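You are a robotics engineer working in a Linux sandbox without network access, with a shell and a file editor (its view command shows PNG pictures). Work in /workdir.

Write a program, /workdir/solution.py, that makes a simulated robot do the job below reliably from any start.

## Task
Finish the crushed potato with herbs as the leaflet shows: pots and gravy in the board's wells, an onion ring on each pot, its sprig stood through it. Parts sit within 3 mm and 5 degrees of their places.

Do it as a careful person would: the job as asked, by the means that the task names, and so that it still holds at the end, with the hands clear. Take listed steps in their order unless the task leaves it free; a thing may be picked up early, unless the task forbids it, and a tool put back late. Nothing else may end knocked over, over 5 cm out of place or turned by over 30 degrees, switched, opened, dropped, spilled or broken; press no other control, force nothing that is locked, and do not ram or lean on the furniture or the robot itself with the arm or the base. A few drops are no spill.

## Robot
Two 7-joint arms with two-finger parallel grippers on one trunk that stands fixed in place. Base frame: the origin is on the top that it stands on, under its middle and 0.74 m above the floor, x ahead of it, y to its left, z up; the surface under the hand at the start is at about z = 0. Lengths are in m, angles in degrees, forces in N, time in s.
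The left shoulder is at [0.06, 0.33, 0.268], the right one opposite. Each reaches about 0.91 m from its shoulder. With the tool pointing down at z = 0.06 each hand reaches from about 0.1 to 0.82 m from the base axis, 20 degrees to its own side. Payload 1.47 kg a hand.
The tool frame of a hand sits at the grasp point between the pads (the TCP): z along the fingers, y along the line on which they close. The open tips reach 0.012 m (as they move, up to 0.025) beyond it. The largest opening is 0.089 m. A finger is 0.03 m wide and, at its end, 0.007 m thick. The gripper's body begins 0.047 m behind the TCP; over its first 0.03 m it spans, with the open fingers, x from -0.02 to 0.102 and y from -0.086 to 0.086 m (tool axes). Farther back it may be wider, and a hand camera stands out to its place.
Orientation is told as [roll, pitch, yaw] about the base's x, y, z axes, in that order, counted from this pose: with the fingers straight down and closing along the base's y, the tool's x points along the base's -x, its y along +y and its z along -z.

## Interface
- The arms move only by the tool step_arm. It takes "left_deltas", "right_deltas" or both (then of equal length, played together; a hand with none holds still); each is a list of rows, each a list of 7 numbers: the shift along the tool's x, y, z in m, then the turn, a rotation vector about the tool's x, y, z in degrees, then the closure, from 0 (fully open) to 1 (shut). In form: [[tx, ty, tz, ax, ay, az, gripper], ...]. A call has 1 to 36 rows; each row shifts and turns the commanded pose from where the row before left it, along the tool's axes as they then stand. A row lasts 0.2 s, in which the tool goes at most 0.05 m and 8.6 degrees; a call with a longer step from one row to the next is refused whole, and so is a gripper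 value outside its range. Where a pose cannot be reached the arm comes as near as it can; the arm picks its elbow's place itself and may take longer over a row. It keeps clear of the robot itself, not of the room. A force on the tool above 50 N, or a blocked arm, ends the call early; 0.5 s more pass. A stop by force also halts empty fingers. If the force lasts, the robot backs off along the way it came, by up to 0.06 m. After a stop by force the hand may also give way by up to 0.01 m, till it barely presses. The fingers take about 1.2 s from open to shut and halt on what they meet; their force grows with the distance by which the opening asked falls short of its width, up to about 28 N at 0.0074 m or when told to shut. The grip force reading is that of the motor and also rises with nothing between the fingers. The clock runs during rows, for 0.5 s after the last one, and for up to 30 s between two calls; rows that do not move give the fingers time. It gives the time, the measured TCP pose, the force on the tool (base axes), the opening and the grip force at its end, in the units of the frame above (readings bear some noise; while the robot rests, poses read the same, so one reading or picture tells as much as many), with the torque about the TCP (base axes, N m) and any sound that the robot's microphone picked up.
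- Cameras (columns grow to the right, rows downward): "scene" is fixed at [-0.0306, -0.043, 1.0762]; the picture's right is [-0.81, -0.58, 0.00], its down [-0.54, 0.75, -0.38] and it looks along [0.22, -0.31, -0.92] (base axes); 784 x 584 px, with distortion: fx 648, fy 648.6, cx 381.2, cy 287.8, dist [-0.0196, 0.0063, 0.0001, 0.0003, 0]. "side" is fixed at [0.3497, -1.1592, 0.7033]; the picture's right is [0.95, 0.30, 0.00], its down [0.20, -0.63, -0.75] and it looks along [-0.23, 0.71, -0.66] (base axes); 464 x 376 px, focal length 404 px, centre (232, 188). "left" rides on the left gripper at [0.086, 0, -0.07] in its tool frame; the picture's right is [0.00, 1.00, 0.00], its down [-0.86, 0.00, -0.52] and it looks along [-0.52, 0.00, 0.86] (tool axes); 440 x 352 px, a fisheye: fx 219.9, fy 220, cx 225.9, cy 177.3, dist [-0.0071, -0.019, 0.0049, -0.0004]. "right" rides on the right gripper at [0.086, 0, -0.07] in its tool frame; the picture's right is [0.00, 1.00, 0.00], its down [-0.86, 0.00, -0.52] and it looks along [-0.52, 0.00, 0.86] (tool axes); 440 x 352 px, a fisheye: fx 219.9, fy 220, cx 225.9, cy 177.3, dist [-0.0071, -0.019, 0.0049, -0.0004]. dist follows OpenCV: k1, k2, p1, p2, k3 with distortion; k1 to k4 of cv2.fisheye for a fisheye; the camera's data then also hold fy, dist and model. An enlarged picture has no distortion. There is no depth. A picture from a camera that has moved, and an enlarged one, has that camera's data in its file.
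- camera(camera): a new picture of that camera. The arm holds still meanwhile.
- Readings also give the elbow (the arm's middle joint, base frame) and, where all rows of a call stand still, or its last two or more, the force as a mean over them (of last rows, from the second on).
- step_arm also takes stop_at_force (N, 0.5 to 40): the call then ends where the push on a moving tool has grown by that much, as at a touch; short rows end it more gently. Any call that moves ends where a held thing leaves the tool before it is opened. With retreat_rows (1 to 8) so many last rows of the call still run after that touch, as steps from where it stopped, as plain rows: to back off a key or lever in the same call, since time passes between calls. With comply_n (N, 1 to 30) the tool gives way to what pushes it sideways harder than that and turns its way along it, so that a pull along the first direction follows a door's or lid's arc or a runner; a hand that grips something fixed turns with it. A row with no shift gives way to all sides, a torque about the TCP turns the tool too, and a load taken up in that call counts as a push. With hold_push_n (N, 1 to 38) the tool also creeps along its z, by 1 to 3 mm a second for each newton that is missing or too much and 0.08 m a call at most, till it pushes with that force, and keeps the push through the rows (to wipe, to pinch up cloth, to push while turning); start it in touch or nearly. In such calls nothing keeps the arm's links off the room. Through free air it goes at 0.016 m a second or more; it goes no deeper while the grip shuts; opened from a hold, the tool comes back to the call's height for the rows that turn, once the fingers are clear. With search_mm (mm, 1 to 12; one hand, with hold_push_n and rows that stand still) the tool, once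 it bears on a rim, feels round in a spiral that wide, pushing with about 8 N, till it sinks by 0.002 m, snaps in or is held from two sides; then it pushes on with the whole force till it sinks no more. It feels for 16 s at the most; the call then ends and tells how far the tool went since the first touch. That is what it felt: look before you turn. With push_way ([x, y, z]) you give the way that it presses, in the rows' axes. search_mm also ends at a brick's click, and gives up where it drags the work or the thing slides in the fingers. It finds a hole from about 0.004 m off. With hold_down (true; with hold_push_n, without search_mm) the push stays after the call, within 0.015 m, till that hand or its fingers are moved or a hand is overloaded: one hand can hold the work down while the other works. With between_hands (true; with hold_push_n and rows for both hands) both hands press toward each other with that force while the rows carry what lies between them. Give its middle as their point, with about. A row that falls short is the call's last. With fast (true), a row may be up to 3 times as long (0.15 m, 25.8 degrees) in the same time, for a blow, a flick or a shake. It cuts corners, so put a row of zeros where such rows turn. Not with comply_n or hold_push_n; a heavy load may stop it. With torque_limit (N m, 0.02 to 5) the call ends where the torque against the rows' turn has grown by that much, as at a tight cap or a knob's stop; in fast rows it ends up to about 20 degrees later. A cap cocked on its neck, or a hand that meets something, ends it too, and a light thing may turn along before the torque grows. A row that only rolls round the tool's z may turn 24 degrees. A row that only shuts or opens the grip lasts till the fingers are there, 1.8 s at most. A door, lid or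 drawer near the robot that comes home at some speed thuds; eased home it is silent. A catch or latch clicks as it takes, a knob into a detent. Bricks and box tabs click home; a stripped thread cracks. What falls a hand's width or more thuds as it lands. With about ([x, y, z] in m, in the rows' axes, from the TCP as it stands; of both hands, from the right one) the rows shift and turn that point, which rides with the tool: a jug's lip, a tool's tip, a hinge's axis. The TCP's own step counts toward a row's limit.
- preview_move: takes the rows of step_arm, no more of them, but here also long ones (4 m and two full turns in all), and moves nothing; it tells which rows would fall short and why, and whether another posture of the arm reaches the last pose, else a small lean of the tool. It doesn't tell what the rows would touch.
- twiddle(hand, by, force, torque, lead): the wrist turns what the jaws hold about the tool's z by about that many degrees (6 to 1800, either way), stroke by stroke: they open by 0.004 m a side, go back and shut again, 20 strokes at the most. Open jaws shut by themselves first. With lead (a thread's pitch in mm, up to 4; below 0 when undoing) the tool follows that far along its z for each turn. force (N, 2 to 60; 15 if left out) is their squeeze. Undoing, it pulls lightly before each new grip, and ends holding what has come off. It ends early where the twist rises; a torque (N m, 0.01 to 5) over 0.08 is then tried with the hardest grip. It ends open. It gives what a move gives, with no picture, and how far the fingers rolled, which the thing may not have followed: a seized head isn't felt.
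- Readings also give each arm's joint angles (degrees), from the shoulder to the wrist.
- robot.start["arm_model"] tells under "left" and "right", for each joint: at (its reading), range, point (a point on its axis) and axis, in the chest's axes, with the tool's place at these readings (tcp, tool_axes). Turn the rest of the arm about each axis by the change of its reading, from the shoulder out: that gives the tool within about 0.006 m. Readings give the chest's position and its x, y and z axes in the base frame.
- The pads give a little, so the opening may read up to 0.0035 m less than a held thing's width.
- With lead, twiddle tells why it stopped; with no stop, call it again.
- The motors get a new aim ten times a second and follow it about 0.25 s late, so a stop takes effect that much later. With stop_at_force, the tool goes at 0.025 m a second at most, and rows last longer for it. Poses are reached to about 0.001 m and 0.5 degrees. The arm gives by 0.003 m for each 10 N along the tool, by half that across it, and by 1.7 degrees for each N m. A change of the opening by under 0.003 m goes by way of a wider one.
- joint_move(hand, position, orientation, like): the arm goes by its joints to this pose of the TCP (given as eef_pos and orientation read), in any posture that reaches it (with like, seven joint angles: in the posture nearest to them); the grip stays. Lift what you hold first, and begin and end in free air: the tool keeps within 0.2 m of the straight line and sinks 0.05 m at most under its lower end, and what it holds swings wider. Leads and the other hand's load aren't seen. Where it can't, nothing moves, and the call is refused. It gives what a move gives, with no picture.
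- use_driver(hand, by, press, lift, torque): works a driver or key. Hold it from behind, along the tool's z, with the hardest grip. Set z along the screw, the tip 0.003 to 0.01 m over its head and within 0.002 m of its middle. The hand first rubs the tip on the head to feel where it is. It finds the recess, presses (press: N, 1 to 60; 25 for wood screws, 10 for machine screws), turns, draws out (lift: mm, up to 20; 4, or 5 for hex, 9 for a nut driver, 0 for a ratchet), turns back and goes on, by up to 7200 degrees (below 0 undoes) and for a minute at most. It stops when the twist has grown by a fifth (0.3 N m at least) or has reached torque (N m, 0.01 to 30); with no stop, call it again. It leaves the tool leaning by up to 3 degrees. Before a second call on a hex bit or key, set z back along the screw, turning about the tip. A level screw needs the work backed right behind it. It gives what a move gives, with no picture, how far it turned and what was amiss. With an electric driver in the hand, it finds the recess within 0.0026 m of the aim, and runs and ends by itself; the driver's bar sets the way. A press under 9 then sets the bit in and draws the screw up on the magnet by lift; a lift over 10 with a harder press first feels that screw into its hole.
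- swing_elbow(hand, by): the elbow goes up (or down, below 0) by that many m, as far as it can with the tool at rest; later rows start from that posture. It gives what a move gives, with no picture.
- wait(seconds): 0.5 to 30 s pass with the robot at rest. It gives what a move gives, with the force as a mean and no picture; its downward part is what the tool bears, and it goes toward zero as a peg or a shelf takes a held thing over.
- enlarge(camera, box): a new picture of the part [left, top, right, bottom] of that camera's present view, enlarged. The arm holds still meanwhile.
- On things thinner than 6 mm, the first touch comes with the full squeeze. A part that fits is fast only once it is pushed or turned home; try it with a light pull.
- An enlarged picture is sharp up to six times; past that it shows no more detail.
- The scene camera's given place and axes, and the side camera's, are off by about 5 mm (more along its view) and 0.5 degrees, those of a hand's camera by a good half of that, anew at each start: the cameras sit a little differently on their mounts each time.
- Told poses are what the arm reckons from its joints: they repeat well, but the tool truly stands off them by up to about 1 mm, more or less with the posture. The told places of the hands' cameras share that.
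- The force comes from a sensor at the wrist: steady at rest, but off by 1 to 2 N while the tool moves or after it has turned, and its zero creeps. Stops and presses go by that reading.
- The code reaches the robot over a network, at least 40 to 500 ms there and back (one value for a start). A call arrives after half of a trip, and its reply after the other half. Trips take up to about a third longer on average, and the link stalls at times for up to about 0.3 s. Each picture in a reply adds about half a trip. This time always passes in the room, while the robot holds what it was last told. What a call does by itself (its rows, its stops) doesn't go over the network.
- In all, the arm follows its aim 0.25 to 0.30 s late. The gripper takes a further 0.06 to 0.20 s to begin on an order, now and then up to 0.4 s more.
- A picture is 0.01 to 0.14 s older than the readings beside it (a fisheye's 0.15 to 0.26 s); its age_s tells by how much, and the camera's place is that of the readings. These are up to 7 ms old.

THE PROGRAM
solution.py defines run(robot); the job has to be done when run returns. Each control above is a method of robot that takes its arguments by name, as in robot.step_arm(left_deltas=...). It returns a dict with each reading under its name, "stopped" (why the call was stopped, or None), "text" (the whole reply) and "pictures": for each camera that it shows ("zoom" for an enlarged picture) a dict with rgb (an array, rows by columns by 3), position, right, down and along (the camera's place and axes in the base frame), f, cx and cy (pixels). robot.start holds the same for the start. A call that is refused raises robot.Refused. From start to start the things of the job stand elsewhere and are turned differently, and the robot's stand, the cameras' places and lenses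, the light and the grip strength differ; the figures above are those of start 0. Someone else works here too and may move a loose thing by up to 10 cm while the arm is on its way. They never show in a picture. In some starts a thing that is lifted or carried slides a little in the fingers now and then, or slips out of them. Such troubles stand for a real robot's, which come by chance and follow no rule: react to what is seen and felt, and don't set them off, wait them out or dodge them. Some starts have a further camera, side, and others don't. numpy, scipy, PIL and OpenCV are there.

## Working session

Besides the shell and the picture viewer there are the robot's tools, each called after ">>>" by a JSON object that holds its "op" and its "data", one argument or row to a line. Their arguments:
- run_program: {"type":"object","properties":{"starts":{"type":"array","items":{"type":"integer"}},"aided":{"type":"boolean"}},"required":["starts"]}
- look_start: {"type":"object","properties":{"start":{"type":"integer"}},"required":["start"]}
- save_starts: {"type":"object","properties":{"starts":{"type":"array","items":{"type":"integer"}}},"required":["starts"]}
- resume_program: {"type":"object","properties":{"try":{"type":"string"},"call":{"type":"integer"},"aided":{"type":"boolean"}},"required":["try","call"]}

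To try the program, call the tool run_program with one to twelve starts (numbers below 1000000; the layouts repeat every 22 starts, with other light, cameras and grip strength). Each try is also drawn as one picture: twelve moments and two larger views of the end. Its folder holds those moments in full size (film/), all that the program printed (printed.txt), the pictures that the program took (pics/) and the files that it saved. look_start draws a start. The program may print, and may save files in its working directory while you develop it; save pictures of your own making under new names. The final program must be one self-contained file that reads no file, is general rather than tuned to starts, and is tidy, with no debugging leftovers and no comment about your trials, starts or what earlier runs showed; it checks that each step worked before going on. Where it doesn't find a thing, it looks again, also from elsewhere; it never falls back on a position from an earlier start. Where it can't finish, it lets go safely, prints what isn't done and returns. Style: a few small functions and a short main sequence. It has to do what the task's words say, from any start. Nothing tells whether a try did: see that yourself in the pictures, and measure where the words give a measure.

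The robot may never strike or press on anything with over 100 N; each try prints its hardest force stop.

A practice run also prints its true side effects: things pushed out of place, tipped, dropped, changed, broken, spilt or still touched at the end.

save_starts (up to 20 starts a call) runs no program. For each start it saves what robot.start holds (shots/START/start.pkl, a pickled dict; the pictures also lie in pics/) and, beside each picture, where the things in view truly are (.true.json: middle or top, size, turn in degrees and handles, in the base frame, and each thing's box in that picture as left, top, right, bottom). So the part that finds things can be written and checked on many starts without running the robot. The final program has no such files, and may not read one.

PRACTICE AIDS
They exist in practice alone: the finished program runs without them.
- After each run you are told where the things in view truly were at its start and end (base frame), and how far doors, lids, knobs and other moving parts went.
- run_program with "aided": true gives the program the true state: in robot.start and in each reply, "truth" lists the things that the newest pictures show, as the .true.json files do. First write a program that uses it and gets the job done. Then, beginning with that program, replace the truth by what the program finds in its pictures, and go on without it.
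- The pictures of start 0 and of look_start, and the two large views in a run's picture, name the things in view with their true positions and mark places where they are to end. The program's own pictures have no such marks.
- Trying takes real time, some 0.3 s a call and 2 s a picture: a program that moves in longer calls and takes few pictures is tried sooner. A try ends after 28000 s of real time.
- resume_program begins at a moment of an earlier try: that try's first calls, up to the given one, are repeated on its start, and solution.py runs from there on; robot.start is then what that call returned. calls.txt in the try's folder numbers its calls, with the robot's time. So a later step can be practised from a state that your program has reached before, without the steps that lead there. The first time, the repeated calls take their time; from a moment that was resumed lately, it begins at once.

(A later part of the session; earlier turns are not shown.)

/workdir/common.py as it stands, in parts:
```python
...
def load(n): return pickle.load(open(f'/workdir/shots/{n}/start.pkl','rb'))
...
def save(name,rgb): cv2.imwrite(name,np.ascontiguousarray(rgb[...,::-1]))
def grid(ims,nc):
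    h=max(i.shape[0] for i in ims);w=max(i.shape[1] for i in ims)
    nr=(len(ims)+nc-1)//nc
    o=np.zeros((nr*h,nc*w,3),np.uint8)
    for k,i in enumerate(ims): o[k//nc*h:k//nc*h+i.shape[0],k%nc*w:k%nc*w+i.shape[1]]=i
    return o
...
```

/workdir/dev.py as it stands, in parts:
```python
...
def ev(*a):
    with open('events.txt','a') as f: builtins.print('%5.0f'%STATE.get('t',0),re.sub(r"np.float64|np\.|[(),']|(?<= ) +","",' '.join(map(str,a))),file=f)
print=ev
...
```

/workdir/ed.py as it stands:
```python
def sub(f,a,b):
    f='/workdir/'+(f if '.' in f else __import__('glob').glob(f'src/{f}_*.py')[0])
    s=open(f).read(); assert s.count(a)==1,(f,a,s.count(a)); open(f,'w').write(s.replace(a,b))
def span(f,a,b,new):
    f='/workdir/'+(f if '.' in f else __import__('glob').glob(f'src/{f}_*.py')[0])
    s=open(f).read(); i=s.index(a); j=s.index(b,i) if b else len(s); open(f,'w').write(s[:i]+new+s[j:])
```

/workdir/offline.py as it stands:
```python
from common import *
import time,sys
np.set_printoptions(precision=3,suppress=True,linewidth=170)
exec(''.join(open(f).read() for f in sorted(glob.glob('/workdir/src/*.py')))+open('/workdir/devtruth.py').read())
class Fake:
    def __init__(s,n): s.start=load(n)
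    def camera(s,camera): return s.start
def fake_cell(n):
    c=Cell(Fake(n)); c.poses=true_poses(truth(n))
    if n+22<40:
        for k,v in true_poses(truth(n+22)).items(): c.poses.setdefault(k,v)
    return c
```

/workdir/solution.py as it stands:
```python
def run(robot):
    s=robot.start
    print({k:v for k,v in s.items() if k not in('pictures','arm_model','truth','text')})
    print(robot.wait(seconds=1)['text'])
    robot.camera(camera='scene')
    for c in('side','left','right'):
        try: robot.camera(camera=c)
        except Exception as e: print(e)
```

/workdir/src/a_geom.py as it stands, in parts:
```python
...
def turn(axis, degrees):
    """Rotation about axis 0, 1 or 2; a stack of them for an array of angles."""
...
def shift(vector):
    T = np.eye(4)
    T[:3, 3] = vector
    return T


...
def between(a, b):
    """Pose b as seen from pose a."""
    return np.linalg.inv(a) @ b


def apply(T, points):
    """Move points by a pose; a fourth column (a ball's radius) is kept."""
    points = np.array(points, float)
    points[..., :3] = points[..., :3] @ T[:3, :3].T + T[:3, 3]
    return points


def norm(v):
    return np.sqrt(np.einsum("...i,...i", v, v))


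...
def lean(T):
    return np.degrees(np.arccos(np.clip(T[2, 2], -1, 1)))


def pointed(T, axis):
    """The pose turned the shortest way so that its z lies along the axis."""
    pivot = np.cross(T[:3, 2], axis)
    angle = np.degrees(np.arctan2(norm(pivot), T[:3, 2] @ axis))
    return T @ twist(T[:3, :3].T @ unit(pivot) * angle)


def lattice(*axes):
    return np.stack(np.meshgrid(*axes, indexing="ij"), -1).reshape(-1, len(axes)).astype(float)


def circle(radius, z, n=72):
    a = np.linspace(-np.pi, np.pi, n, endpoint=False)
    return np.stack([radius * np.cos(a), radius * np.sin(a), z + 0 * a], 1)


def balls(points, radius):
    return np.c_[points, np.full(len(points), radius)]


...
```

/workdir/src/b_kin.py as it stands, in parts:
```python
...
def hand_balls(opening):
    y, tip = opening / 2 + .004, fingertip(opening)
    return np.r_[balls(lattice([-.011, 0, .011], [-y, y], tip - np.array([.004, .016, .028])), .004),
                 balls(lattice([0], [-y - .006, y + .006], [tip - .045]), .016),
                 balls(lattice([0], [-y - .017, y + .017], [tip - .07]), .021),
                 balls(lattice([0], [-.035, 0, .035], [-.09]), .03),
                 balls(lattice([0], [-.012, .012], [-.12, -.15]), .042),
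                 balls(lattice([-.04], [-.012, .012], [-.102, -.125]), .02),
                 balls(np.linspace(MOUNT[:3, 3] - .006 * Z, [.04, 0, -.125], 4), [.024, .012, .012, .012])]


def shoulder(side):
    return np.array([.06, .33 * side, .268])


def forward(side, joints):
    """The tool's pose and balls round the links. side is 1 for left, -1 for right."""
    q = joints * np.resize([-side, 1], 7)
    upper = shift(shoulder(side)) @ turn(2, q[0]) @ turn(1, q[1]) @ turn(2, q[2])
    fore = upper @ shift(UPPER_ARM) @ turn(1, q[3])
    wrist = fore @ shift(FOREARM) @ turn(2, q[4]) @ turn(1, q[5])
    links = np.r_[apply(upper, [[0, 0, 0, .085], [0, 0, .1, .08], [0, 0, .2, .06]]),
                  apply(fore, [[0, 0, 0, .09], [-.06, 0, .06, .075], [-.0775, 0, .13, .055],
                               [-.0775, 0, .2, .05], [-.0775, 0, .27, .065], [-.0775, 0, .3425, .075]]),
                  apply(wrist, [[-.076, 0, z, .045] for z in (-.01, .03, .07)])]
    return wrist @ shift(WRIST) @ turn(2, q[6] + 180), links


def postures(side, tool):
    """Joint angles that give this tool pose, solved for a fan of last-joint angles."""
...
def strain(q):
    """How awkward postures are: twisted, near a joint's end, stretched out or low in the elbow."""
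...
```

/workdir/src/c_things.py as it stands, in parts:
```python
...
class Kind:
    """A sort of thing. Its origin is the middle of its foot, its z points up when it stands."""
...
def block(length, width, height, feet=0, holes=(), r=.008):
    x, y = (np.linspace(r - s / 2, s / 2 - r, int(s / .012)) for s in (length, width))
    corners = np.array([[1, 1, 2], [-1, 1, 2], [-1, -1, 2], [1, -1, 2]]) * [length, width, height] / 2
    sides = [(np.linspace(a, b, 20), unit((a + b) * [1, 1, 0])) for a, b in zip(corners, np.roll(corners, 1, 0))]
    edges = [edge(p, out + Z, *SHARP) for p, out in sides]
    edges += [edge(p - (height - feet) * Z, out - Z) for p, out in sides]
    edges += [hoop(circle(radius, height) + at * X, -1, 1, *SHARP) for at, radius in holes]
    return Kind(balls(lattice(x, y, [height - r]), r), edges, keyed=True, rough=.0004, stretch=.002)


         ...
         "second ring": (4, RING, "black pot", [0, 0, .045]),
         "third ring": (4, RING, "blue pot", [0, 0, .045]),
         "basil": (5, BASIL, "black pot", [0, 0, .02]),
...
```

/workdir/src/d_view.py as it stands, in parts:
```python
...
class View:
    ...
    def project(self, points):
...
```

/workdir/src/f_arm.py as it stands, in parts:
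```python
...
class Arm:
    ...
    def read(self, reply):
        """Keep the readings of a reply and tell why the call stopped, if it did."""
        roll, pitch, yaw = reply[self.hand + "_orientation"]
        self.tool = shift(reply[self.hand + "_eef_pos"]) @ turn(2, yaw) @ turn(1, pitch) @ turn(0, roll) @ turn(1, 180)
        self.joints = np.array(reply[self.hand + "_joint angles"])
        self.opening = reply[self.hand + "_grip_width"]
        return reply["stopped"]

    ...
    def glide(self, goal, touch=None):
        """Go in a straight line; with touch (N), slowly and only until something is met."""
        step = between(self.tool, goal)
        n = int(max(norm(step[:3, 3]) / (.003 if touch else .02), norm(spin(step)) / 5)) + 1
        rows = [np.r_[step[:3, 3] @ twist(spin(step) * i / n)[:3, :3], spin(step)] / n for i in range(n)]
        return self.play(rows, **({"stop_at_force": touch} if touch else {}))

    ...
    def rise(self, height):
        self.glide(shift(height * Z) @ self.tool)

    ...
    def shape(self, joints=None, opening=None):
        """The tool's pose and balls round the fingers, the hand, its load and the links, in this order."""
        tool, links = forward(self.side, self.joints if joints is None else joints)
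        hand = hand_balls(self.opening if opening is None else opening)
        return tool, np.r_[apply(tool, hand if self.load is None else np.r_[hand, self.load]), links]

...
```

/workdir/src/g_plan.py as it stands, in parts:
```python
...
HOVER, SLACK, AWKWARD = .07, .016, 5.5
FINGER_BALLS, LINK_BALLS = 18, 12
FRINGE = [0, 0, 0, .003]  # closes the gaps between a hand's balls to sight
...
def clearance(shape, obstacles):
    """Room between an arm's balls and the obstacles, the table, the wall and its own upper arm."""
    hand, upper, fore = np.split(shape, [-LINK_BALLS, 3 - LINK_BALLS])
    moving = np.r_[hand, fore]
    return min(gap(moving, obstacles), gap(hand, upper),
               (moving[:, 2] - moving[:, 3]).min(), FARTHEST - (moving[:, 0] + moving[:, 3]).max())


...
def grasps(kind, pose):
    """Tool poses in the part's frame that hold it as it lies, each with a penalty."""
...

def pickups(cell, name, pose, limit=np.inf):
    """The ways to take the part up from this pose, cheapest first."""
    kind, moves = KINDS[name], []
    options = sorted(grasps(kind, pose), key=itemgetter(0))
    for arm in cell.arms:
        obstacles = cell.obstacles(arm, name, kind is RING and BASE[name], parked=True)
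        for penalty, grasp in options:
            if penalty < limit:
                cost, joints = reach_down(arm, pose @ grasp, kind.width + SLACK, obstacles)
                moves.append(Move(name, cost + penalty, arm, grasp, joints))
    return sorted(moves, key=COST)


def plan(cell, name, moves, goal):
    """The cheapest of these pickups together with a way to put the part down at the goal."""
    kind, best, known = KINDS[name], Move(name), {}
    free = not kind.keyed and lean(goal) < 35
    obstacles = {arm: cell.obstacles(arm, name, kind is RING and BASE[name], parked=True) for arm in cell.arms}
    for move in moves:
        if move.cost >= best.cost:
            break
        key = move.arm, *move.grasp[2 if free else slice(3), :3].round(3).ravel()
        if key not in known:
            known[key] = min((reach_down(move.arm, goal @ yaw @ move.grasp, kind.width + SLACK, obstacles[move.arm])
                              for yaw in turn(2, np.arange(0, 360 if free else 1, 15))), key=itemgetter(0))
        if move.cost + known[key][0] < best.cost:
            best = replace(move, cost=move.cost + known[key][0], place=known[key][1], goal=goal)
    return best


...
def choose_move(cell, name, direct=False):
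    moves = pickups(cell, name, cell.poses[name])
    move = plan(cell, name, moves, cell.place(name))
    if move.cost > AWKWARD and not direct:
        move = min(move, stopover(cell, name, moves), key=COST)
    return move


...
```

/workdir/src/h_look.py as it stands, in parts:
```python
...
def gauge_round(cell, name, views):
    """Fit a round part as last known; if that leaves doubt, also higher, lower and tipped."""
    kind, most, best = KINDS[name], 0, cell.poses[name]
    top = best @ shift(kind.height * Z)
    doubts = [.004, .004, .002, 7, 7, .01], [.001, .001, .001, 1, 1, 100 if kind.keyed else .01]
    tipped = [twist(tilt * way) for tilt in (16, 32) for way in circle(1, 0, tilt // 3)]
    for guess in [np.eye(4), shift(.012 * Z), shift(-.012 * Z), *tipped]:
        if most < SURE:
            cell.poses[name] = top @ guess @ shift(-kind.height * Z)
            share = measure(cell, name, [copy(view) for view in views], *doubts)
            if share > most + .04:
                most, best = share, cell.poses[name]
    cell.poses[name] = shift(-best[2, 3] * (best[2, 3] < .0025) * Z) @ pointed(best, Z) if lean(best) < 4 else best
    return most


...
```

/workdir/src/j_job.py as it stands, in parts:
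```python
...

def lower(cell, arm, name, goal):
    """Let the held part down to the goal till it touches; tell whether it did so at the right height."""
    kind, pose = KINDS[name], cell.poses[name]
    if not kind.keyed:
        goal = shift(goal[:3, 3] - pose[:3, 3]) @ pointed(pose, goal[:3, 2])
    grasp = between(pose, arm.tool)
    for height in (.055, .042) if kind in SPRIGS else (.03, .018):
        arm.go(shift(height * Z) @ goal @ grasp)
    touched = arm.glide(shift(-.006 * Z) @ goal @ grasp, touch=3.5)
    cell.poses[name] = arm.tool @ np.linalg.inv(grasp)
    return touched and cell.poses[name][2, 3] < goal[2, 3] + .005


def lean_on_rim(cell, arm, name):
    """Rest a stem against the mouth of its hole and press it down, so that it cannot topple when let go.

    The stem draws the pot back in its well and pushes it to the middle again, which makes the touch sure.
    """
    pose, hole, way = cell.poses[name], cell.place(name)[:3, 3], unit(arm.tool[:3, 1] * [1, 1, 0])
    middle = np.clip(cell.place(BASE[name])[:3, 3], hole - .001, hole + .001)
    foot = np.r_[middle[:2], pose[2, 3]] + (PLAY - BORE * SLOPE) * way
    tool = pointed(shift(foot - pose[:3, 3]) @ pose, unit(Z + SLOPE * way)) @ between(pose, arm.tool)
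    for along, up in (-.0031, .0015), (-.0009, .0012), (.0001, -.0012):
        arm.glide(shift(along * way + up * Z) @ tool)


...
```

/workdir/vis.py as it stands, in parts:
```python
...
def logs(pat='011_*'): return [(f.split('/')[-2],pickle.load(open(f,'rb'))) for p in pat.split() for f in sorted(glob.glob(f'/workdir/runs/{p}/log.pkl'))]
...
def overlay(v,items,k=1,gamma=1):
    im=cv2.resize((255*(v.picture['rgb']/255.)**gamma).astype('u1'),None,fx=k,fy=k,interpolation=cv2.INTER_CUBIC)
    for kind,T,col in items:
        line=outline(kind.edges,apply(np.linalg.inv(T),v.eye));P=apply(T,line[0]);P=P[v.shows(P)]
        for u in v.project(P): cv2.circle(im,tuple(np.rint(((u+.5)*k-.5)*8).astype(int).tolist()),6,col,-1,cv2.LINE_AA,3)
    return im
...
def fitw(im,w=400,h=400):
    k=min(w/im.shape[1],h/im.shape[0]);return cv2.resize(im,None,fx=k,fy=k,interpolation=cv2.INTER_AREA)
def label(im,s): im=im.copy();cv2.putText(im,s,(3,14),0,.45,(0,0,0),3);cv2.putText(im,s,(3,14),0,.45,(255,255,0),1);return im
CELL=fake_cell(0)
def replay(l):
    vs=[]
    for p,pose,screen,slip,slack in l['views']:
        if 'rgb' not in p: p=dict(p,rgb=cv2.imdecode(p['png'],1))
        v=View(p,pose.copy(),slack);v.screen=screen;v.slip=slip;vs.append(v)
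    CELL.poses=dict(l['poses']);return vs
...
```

>>> {"op": "resume_program", "data": {
  "try": "030_start88",
  "call": 513
}}

```text
start 88: the program ran to its end; ended at 1095 s after 5 calls; force stops 0; side effects: none; picture: runs/032_start88/film.png
truly, at the start (base frame, m): tasting board middle [0.232, -0.28, 0.015], turned -90.0 degrees; red potato pot middle [0.503, 0.053, 0.023], turned -98.0 degrees; onion ring middle [0.135, -0.681, 0.012], turned -45.0 degrees; parsley sprig middle [0.362, -0.359, 0.017], turned 123.0 degrees; black potato pot middle [0.369, -0.035, 0.023], turned -87.0 degrees; onion ring middle [0.3, -0.757, 0.006], turned -36.0 degrees; purple basil sprig middle [0.418, -0.584, 0.016], turned -137.0 degrees; blue potato pot middle [0.256, -0.029, 0.023], turned -78.0 degrees; onion ring middle [0.366, -0.445, 0.006], turned -33.0 degrees; rosemary sprig middle [0.293, -0.531, 0.058], turned -96.0 degrees; gravy pourer middle [0.12, -0.063, 0.03], turned 67.0 degrees; garnish slate middle [0.096, -0.615, 0.003], turned -66.0 degrees; leaflet middle [0.561, -0.275, 0.133], turned -86.0 degrees; herb stand middle [0.286, -0.588, 0.014], turned -96.0 degrees
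truly, at the end (base frame, m): tasting board middle [0.232, -0.28, 0.015], turned -90.0 degrees; red potato pot middle [0.231, -0.154, 0.041], turned -158.0 degrees; onion ring middle [0.234, -0.245, 0.069], turned -37.0 degrees; parsley sprig middle [0.374, -0.352, 0.027], turned 118.0 degrees; black potato pot middle [0.233, -0.245, 0.041], turned -80.0 degrees; onion ring middle [0.231, -0.153, 0.069], turned 54.0 degrees; purple basil sprig middle [0.418, -0.584, 0.016], turned -137.0 degrees; blue potato pot middle [0.232, -0.335, 0.041], turned -117.0 degrees; onion ring middle [0.33, -0.343, 0.006], turned -151.0 degrees; rosemary sprig middle [0.293, -0.531, 0.058], turned -96.0 degrees; gravy pourer middle [0.232, -0.42, 0.048], turned -91.0 degrees; herb stand middle [0.286, -0.588, 0.014], turned -96.0 degrees; leaflet middle [0.561, -0.275, 0.133], turned -86.0 degrees; garnish slate middle [0.096, -0.615, 0.003], turned -66.0 degrees
{'stopped': None, 'clock': 1091.2, 'left_eef_pos': [0.2635, -0.3319, 0.1627], 'left_orientation': [0.6, 8.6, 78.7], 'left_wrist_force': [1.3, 0.0, -1.2], 'left_mean force': [0.37, 0.12, -0.46], 'left_ft_torque': [-0.03, -0.04, -0.03], 'left_grip_width': 0.0886, 'left_grip_force': 0.1, 'left_joint angles': [62.7, 43.8, 14.0, 67.7, -5.5, 62.2, -26.8], 'left_elbow': [0.1592, 0.111, 0.4438], 'right_eef_pos': [0.0601, -0.7565, 0.336], 'right_orientation': [-0.1, -0.1, 90.2], 'right_wrist_force': [0.2, -0.7, -0.1], 'right_mean force': [0.19, -0.61, -0.07], 'right_ft_torque': [0.11, 0.02, 0.01], 'right_grip_width': 0.0889, 'right_grip_force': 0.1, 'right_joint angles': [-87.0, -10.1, -2.7, 110.0, -0.4, 80.2, 0.2], 'right_elbow': [0.058, -0.3301, 0.5661], "left joints allow a turn about the tool's z of": [40.0, 0.0], 'chest position':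 [0.0001, -0.0, 0.2679], 'chest axes': [[1.0, 0.0, 0.0], [0.0, 1.0, 0.0], [0.0, 0.0, 1.0]]}
clock: 1093.1
left_eef_pos: [0.2634, -0.3319, 0.1628]
left_orientation: [0.7, 8.7, 78.6]
left_wrist_force: [1.5, 0.7, -1.6]
left_mean force: [1.48, 0.31, -1.32]
left_ft_torque: [-0.1, -0.06, -0.08]
left_grip_width: 0.0886
left_grip_force: 0.0
left_joint angles: [62.7, 43.8, 14.0, 67.7, -5.5, 62.2, -26.9]
left_elbow: [0.1592, 0.111, 0.4438]
right_eef_pos: [0.0601, -0.7565, 0.336]
right_orientation: [-0.1, -0.1, 90.2]
right_wrist_force: [0.0, -0.7, -0.3]
right_mean force: [0.07, -0.74, -0.26]
right_ft_torque: [0.11, 0.0, 0.01]
right_grip_width: 0.0889
right_grip_force: 0.2
right_joint angles: [-87.0, -10.1, -2.7, 110.0, -0.4, 80.2, 0.2]
right_elbow: [0.058, -0.3301, 0.5661]
chest position: [0.0001, -0.0, 0.2679]
chest axes: [[1.0, 0.0, 0.0], [0.0, 1.0, 0.0], [0.0, 0.0, 1.0]]
```

```bash
cd /workdir && ls runs/032_start88/pics/*.png; python -c "
from common import *
ims=[cv2.imread(f)[...,::-1] for f in sorted(glob.glob('runs/032_start88/pics/*.png'))[-4:]]
save('o.png',grid([cv2.resize(i,(784,590),interpolation=cv2.INTER_CUBIC) for i in ims],2))"
```

```text
runs/032_start88/pics/570_scene.png
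runs/032_start88/pics/571_side.png
runs/032_start88/pics/572_left.png
runs/032_start88/pics/573_right.png
```

View /workdir/o.png

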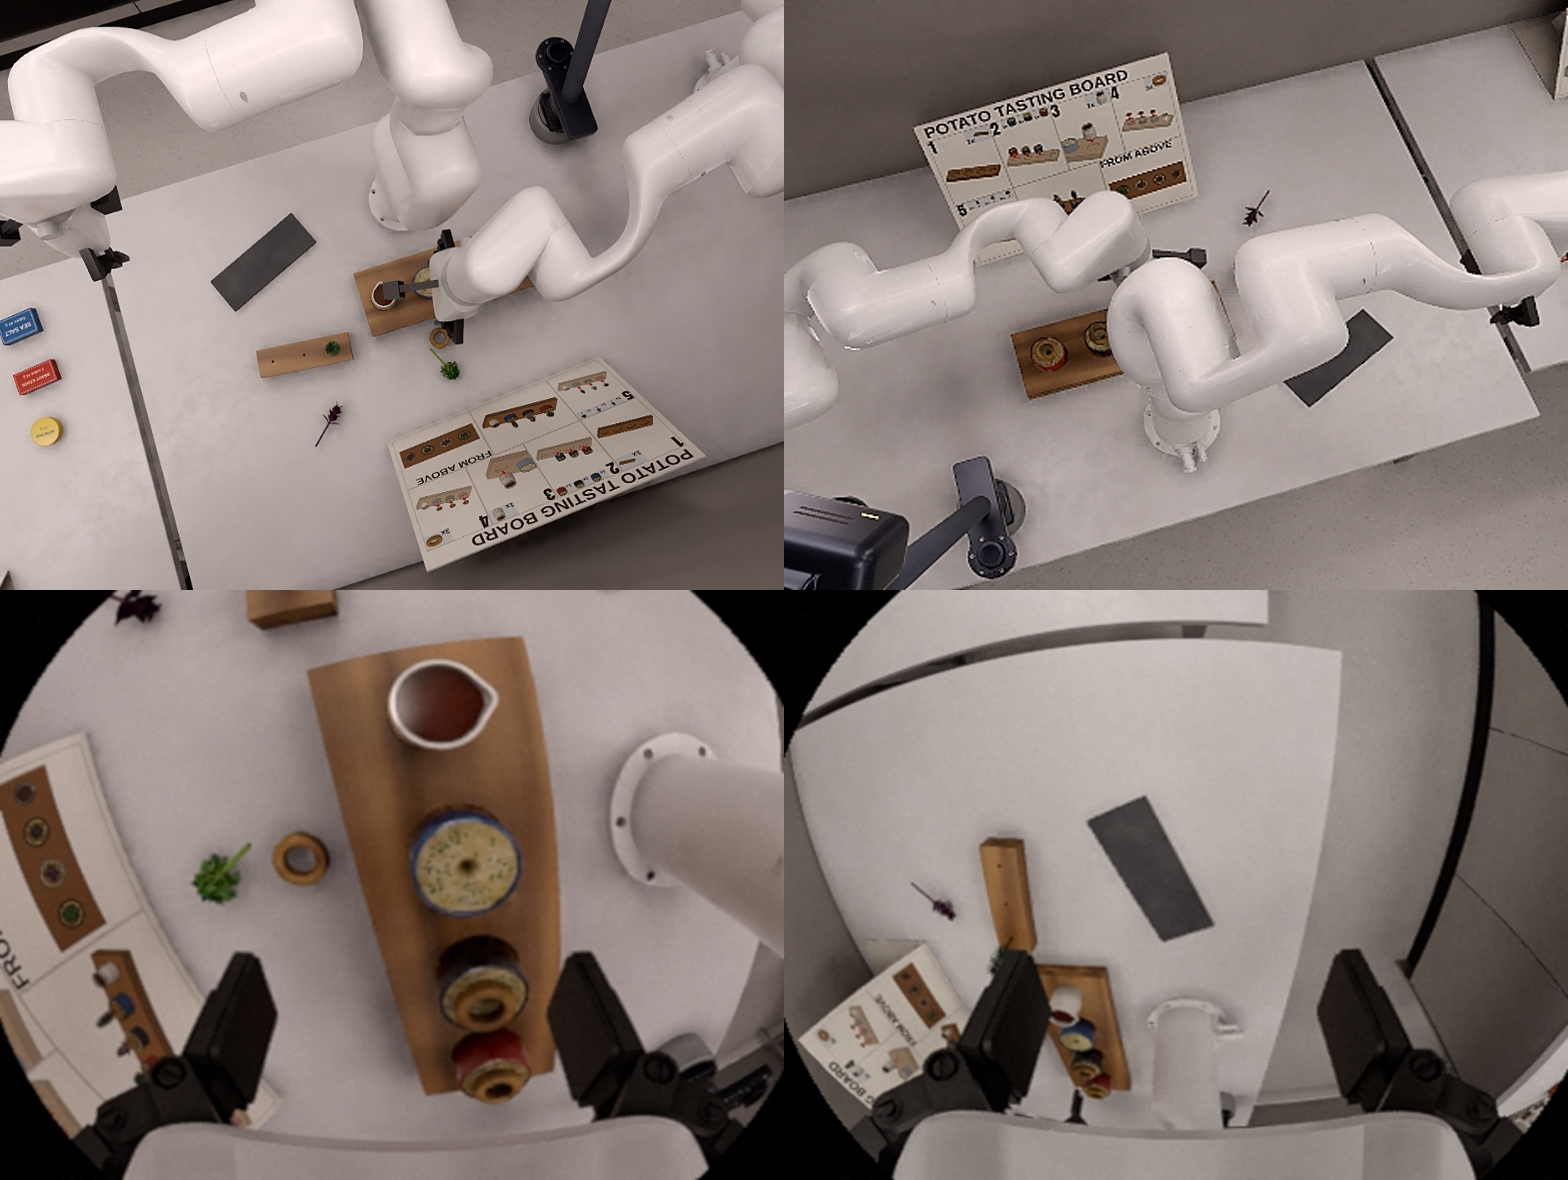

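```bash
cd /workdir && cat > t.py <<'E'
exec(open('vis.py').read())
import json
ims=[]
B=np.r_[CELL.arms[0].shape(np.array([62.7,43.8,14,67.7,-5.5,62.2,-26.9]),OPEN)[1],CELL.arms[1].shape(np.array([-87,-10.1,-2.7,110,-.4,80.2,.2]),OPEN)[1]]
for f,box in(('570_scene',(300,0,560,360)),('571_side',(130,100,300,300))):
    p={k:np.array(v) if type(v) is list else v for k,v in json.load(open(f'runs/032_start88/pics/{f}.json')).items()};im=cv2.imread(f'runs/032_start88/pics/{f}.png')[...,::-1]
    k=900/(box[3]-box[1]);im=cv2.resize(im[box[1]:box[3],box[0]:box[2]],None,fx=k,fy=k,interpolation=cv2.INTER_CUBIC)
    for b in B[18:]:
        u=(project(p,b[:3])-box[:2])*k;r=p['f']*b[3]/((b[:3]-p['position'])@p['along'])*k
        cv2.circle(im,u.astype(int).tolist(),int(r),(255,0,0),1)
    for x in np.arange(-.12,.141,.02):
        u=(project(p,shoulder(-1)+x*X)-box[:2])*k;cv2.circle(im,u.astype(int).tolist(),4 if abs(x)<.001 else 2,(0,0,255),-1)
    ims.append(im)
save('o.png',grid(ims,2))
E
python t.py
```

```text
(no output)
```

View /workdir/o.png

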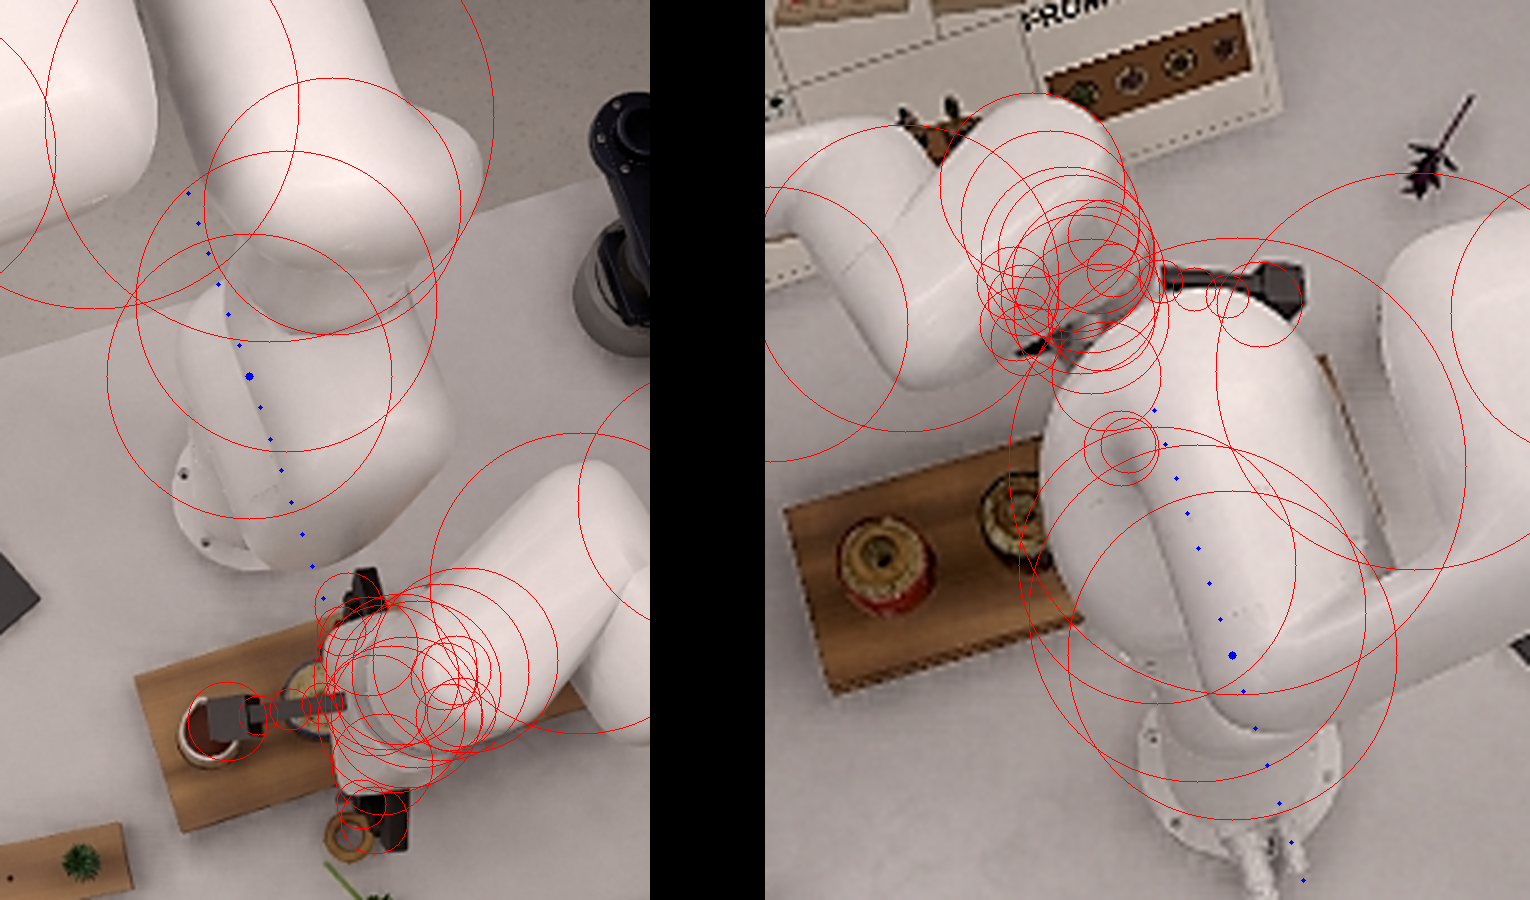

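```bash
cd /workdir && cat > t2.py <<'E'
from ed import *
sub('b','''    upper = shift(shoulder(side)) @ turn(2, q[0]) @ turn(1, q[1]) @ turn(2, q[2])
''','''    housing = shift(shoulder(side)) @ turn(2, q[0]) @ turn(1, q[1])
    upper = housing @ turn(2, q[2])
''')
sub('b','''    links = np.r_[apply(upper,''','''    links = np.r_[apply(housing, [[0, .07, 0, .068], [0, .065, .06, .062], [0, .055, .115, .06]]),
                  apply(upper,''')
sub('b','[tip - .07]), .021)','[tip - .07, tip - .09]), .021)')
sub('g','FINGER_BALLS, LINK_BALLS = 18, 12','FINGER_BALLS, UPPER_BALLS, FORE_BALLS = 18, 6, 9')
sub('g','[-LINK_BALLS, 3 - LINK_BALLS]','[-UPPER_BALLS - FORE_BALLS, -FORE_BALLS]')
E
python t2.py; grep -n LINK_BALLS src/*.py; cat > exp.py <<'E'
def run(robot):
    robot.start['pictures']={h:robot.camera(camera=h)['pictures'][h] for h in('left','right')}
    arm=Arm(robot,'right')
    def say(tag):
        r=robot.wait(seconds=.6);print(tag,r['right_eef_pos'],r['right_orientation'],r['right_mean force'],r['right_ft_torque'],[t['centre'] for t in robot.camera(camera='right')['truth'] if t['name'] in('gravy pourer','tasting board')])
    say('stuck');T=arm.tool
    arm.rise(.01);say('up')
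    print(arm.glide(shift(-.016*Z)@T,touch=3.5));say('again')
    r=robot.step_arm(right_deltas=[[0,0,0,0,0,0,1.]]*10,hold_push_n=5,search_mm=3,push_way=(-arm.tool[2,:3]).tolist());print(r['stopped'],r['clock'],[k for k in r if 'left' not in k and 'right_' not in k]);arm.read(r);say('searched')
E
cat src/*.py exp.py > solution.py
```

```text
(no output)
```

>>> {"op": "resume_program", "data": {
  "try": "030_start90",
  "call": 151,
  "aided": true
}}

```text
start 90: the program ran to its end; ended at 324 s after 14 calls; force stops 0; side effects: tp pourer is still touched; picture: runs/033_start90/film.png
truly, at the start (base frame, m): tasting board middle [0.262, 0.008, 0.015], turned -91.0 degrees; red potato pot middle [0.423, 0.064, 0.023], turned 79.0 degrees; onion ring middle [0.11, -0.22, 0.006], turned -119.0 degrees; parsley sprig middle [0.169, -0.405, 0.017], turned -13.0 degrees; black potato pot middle [0.336, 0.252, 0.023], turned -64.0 degrees; onion ring middle [0.298, -0.544, 0.006], turned 86.0 degrees; purple basil sprig middle [0.399, -0.156, 0.016], turned 134.0 degrees; blue potato pot middle [0.213, 0.301, 0.023], turned -70.0 degrees; onion ring middle [0.273, -0.352, 0.012], turned 81.0 degrees; rosemary sprig middle [0.385, -0.309, 0.058], turned -90.0 degrees; gravy pourer middle [0.148, 0.084, 0.03], turned -14.0 degrees; leaflet middle [0.583, -0.028, 0.133], turned -94.0 degrees; herb stand middle [0.385, -0.366, 0.014], turned -90.0 degrees; garnish slate middle [0.267, -0.361, 0.003], turned -94.0 degrees
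truly, at the end (base frame, m): tasting board middle [0.259, 0.006, 0.015], turned -92.0 degrees; red potato pot middle [0.264, 0.13, 0.041], turned 90.0 degrees; onion ring middle [0.11, -0.22, 0.006], turned -119.0 degrees; parsley sprig middle [0.169, -0.405, 0.017], turned -13.0 degrees; black potato pot middle [0.26, 0.041, 0.041], turned -88.0 degrees; onion ring middle [0.298, -0.544, 0.006], turned 86.0 degrees; purple basil sprig middle [0.399, -0.156, 0.016], turned 134.0 degrees; blue potato pot middle [0.257, -0.048, 0.041], turned -108.0 degrees; onion ring middle [0.273, -0.352, 0.012], turned 81.0 degrees; rosemary sprig middle [0.385, -0.309, 0.058], turned -90.0 degrees; gravy pourer middle [0.252, -0.135, 0.048], turned -88.0 degrees; garnish slate middle [0.267, -0.361, 0.003], turned -94.0 degrees; herb stand middle [0.385, -0.366, 0.014], turned -90.0 degrees; leaflet middle [0.583, -0.028, 0.133], turned -94.0 degrees; steel cross middle [0.274, 0.875, 0.009], turned -82.0 degrees; post sleeve middle [0.402, 0.748, 0.101], turned -90.0 degrees
stuck [0.258, -0.1307, 0.0716] [-0.6, -9.4, 148.6] [-0.06, -0.25, -1.43] [0.06, -0.01, -0.02] [[0.262, 0.008, 0.015], [0.259, -0.131, 0.057]]
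up [0.2577, -0.1312, 0.082] [-0.5, -9.4, 148.6] [0.01, -0.2, -0.42] [0.03, 0.0, -0.01] [[0.262, 0.008, 0.015], [0.259, -0.131, 0.048]]
None
again [0.2587, -0.1307, 0.0552] [-0.5, -9.4, 148.6] [-0.06, -0.2, 0.23] [0.02, -0.01, 0.0] [[0.262, 0.008, 0.015], [0.259, -0.131, 0.048]]
None 322.2 ['stopped', 'text', 'clock', "right joints allow a turn about the tool's z of", 'the right tool went since the first touch', 'chest position', 'chest axes', 'truth', 'pictures']
searched [0.2513, -0.1355, 0.0568] [-0.6, -9.3, 150.3] [2.23, 2.1, -2.38] [0.06, -0.09, 0.0] [[0.259, 0.006, 0.015], [0.252, -0.135, 0.048]]
```

```bash
cd /workdir && cat > t2.py <<'E'
from ed import *
span('j','def lower(','def lean_on_rim','''def lower(cell, arm, name, goal):
    """Let the held part down to the goal till it touches; tell whether it did so at the right height.

    What catches on the rim of its well is tried a little to each side.
    """
    kind, pose = KINDS[name], cell.poses[name]
    if not kind.keyed:
        goal = shift(goal[:3, 3] - pose[:3, 3]) @ pointed(pose, goal[:3, 2])
    tool = goal @ between(pose, arm.tool)
    high, low, rim = (.055, .042, .024) if kind in SPRIGS else (.03, .02, .014)
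    for height in high, low:
        arm.go(shift(height * Z) @ tool)
    for nudge in [0 * X, *circle(.0011, 0, 4 * (kind in (POT, POURER)))]:
        touched = any(arm.glide(shift(nudge + height * Z) @ tool, touch=3.5) for height in (rim, -.006))
        if not .005 < (arm.tool - tool)[2, 3] < rim:
            break
    cell.poses[name] = arm.tool @ between(tool, goal)
    return touched and (arm.tool - tool)[2, 3] < .005


''')
sub('h','''    for guess in [np.eye(4), shift(.012 * Z), shift(-.012 * Z), *tipped]:''','''    for guess in [*turn(2, [0, 120, 240] if kind.keyed else [0]), shift(.012 * Z), shift(-.012 * Z), *tipped]:''')
sub('h','also higher, lower and tipped','also turned, higher, lower and tipped')
E
python t2.py; awk '$1>880' runs/030_start92/events.txt | cut -c1-160;  awk '$1>790' runs/030_start93/events.txt | cut -c1-160; awk '$1>940 && $1<1060' runs/030_start89/events.txt | cut -c1-160; awk '$2>925 && $2<945' runs/030_start92/calls.txt | tr '\n' ';'; awk '$2>845 && $2<862' runs/030_start93/calls.txt | tr '\n' ';'
cat > t.py <<'E'
exec(open('vis.py').read())
ims=[]
for pat,name,t0 in(('92','rosemary',880),('93','third ring',790),('88','rosemary',1400),('89','basil',1100),('95','red pot',100)):
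  n,L=logs('030_*'+pat)[0];seen=set();k=0
  for l in sorted([l for l in L if l['t']>t0 and l['name']==name],key=lambda l:(l['t'],-l['share'])):
      if l['t'] in seen: continue
      seen.add(l['t'])
      for v in replay(l):
        if k<5: ims.append(label(fitw(overlay(v,[(KINDS[l['name']],l['after'],(255,0,0))],1,.7),340,300),'%s %d %s %.2f'%(pat,l['t'],l['tag'],l['share'])));k+=1
  ims+=[ims[-1]*0]*(5-k)
save('o.png',grid(ims,5))
E
python t.py
```

```text
  885 find_all []  [] cpu 11
  885 choose_move parsley None inf True cpu 2
  885 choose_move rosemary left 10.0 True cpu 2
  917 inspect left rosemary at [0.271 0.08 0.01 ] lean 89 | err [ 0.4 0.8 -0.4] tilt 90.0 share 0.83 cpu 3
  917 choose_move rosemary right 4.2 True cpu 1
  943  !! pick the fingers did not get the rosemary
  943 Setback: the fingers did not get the rosemary
  983 find_all []  [] cpu 12
  983 choose_move parsley None inf True cpu 2
  983 choose_move rosemary left 9.7 True cpu 3
 1016 inspect left rosemary at [0.273 0.077 0.025] lean 103 | err [ 3. -3.5 2.1] tilt 90.0 share 0.66 cpu 3
 1016 choose_move rosemary right 10.0 False cpu 8
 1049  !! pick the fingers did not get the rosemary
 1049 Setback: the fingers did not get the rosemary
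 1049 Setback: enough
 1049 Setback: enough
 1049 Setback: enough
 1049 Setback: enough
 1049 Setback: enough
 1057 Not done: parsley rosemary
  804 find_all []  [] cpu 11
  804 choose_move third ring left 2.2 True cpu 2
  842 inspect left third ring at [ 0.262 -0.244 0.029] lean 0 | err [ 0.8 1. -0.9] tilt 180.0 share 0.95 cpu 3
  842 choose_move third ring left 2.3 True cpu 3
  860  !! pick the fingers did not get the third ring
  860 Setback: the fingers did not get the third ring
  908 find_all []  [] cpu 10
  908 choose_move third ring right 2.4 True cpu 2
  928 inspect right third ring at [ 0.262 -0.244 0.029] lean 0 | err [ 0.8 1. -0.8] tilt 180.0 share 0.95 cpu 2
  928 choose_move third ring right 2.6 True cpu 3
  945  !! pick the fingers did not get the third ring
  945 Setback: the fingers did not get the third ring
  945 Setback: enough
  945 Setback: enough
  945 Setback: enough
  945 Setback: enough
  945 Setback: enough
  945 Setback: enough
  950 Not done: third ring basil parsley rosemary
  960 pick parsley 0.0348 cpu 1
  970 REFUSED joint_move it found no way there; nothing moved {hand: right position: array[ 0.452 -0.267 0.147] orientation: array[ 25.724 32.448 -95.388] like:
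  990 sight_in_hand True_ at [ 0.274 -0.184 0.106] lean 1 | err [-0.5 -1.4 -0.2] tilt 1.0 share 0.87 cpu 4
  997 lower False 18.5 cpu 0
 1010 sight_in_hand True_ at [ 0.275 -0.183 0.106] lean 1 | err [ 0.7 -1. 0.5] tilt 1.0 share 0.98 cpu 4
 1017 lower False 19.7 cpu 0
 1028 sight_in_hand True_ at [ 0.274 -0.182 0.107] lean 1 | err [0.3 0.1 0.2] tilt 1.0 share 0.91 cpu 3
 1036 lower True 0.2 cpu 0
 1042 put cpu 13
506 926.2 s joint_move;507 927.9 s step_arm;508 930.6 s joint_move;509 932.5 s joint_move;510 934.6 s joint_move;511 934.6 s enlarge;512 936.5 s step_arm;513 940.3 s step_arm;514 941.3 s step_arm;515 942.7 s step_arm;516 944.7 s joint_move;389 848.9 s step_arm;390 851.7 s joint_move;391 852.0 s enlarge;392 853.8 s step_arm;393 857.4 s step_arm;394 858.7 s step_arm;395 860.4 s step_arm;
```

View /workdir/o.png

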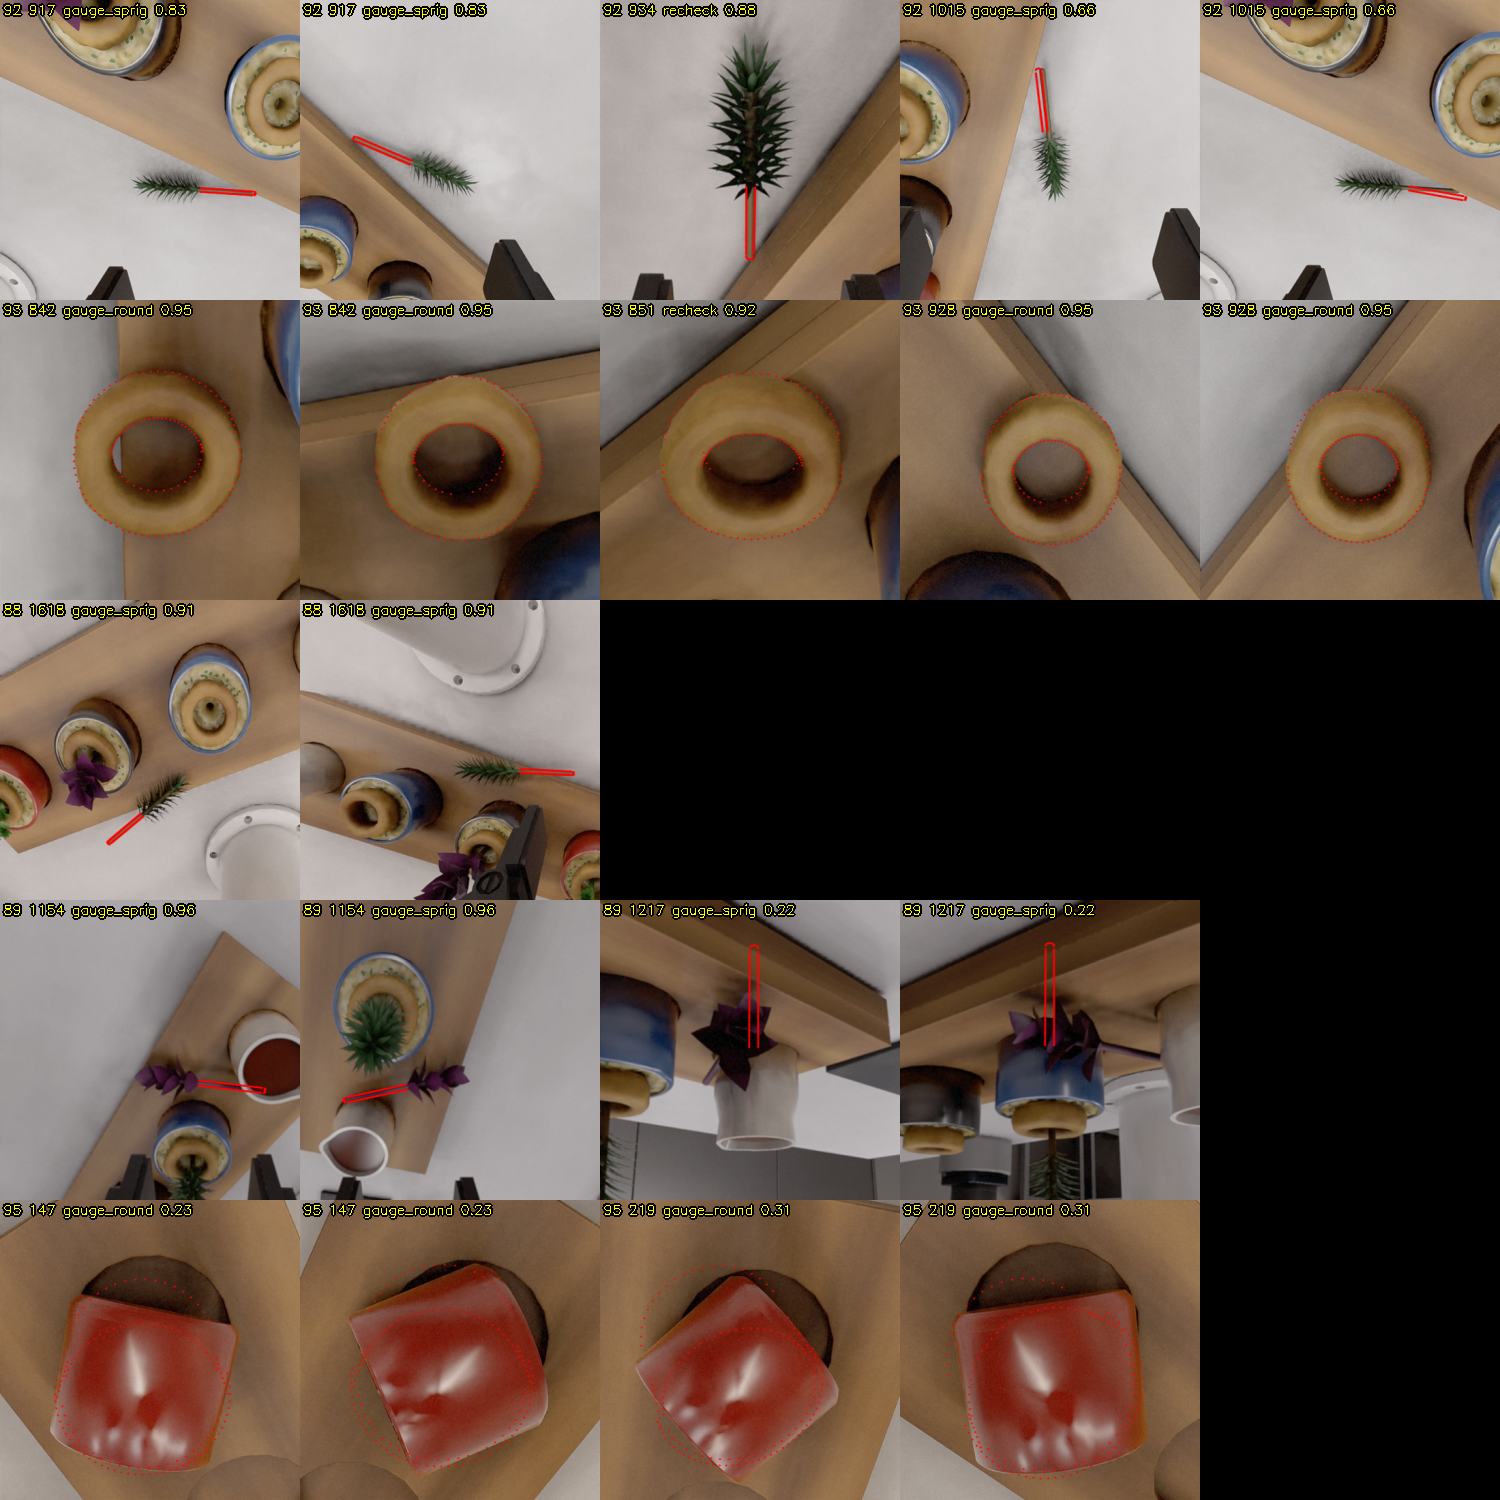

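```bash
cd /workdir && cat > t2.py <<'E'
from ed import *
sub('g','''def pickups(cell''','''def surroundings(cell, arm, name, pose):
    """The obstacles to handling a part at this pose; the fingers may come close to what bears it."""
    obstacles, body = cell.obstacles(arm, name, parked=True), apply(pose, KINDS[name].body)
    obstacles[obstacles[:, 2:].sum(1) < (body[:, 2] - body[:, 3]).min() + .003, 2] -= .004
    return obstacles


def pickups(cell''')
sub('g','obstacles = cell.obstacles(arm, name, kind is RING and BASE[name], parked=True)','obstacles = surroundings(cell, arm, name, pose)')
sub('g','{arm: cell.obstacles(arm, name, kind is RING and BASE[name], parked=True) for','{arm: surroundings(cell, arm, name, goal) for')
sub('c','int(s / .012))','int(s / .015))')
sub('c','''    return Kind(balls(lattice(x, y, [height - r]), r), edges, keyed=True, rough=.0004, stretch=.002)''','''    brim = np.vstack([np.linspace(p[0], p[-1], int(norm(p[0] - p[-1]) / .007)) - .002 * (out + Z) for p, out in sides])
    body = np.r_[balls(lattice(x, y, [height - r]), r), balls(brim, .003)]
    return Kind(body, edges, keyed=True, rough=.0004, stretch=.002)''')
E
python t2.py; cat > t.py <<'E'
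exec(open('vis.py').read())
for pat,name,t0 in(('92','rosemary',880),('93','third ring',790),('88','rosemary',1400),('89','basil',1100)):
  n,L=logs('030_*'+pat)[0]
  l=[l for l in L if l['t']>t0 and l['name']==name][0];CELL.poses=dict(l['poses']);CELL.poses[name]=T=l['after']
  P=pickups(CELL,name,T);t=time.time();m=choose_move(CELL,name);print(pat,[round(p.cost,1) for p in P[:6]],sum(p.cost<99 for p in P),m.cost,m.final,time.time()-t)
  if pat<'90':
    for arm in CELL.arms:
      O=surroundings(CELL,arm,name,T);R=[]
      for pen,g in grasps(KINDS[name],T):
        q=postures(arm.side,T@g)
        if len(q):
            f,r=np.split(arm.shape(q[strain(q).argmin()],KINDS[name].width+SLACK)[1],[18]);R.append((min(gap(f,O)+.004,clearance(r,O)),gap(f,O),clearance(r,O),180-lean(T@g),strain(q).min()))
      print(np.array(sorted(R)[-3:]))
E
python t.py | sed 's/np.float64//g'
```

```text
92 [(3.4), (3.4), (3.5), (3.5), (3.5), (3.7)] 52 5.8508130714628654 True 16.524685382843018
93 [(1.2), (1.4), (1.7), (1.7), (1.8), (1.9)] 124 1.8574841780981948 True 1.5478184223175049
88 [(inf), (inf), (inf), (inf), (inf), (inf)] 0 inf True 0.8983843326568604
[[-0.006  0.004 -0.006 42.646  1.665]
 [-0.006  0.    -0.006 42.646  0.352]
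 [-0.005  0.    -0.005 42.646  1.668]]
[[-0.002  0.004 -0.002 50.146  0.45 ]
 [-0.     0.006 -0.    58.793  0.944]
 [ 0.    -0.001  0.    49.202  1.88 ]]
89 [(inf), (inf), (inf), (inf), (inf), (inf)] 0 inf True 0.8169617652893066
[[-0.004 -0.008  0.002 39.824  2.455]
 [-0.004 -0.008  0.    33.08   1.182]
 [-0.004 -0.008  0.    33.08   1.618]]
[[ 0.004 -0.     0.023 53.826  1.832]
 [ 0.004 -0.     0.018 53.826  0.056]
 [ 0.005  0.001  0.02  60.963  1.721]]
```

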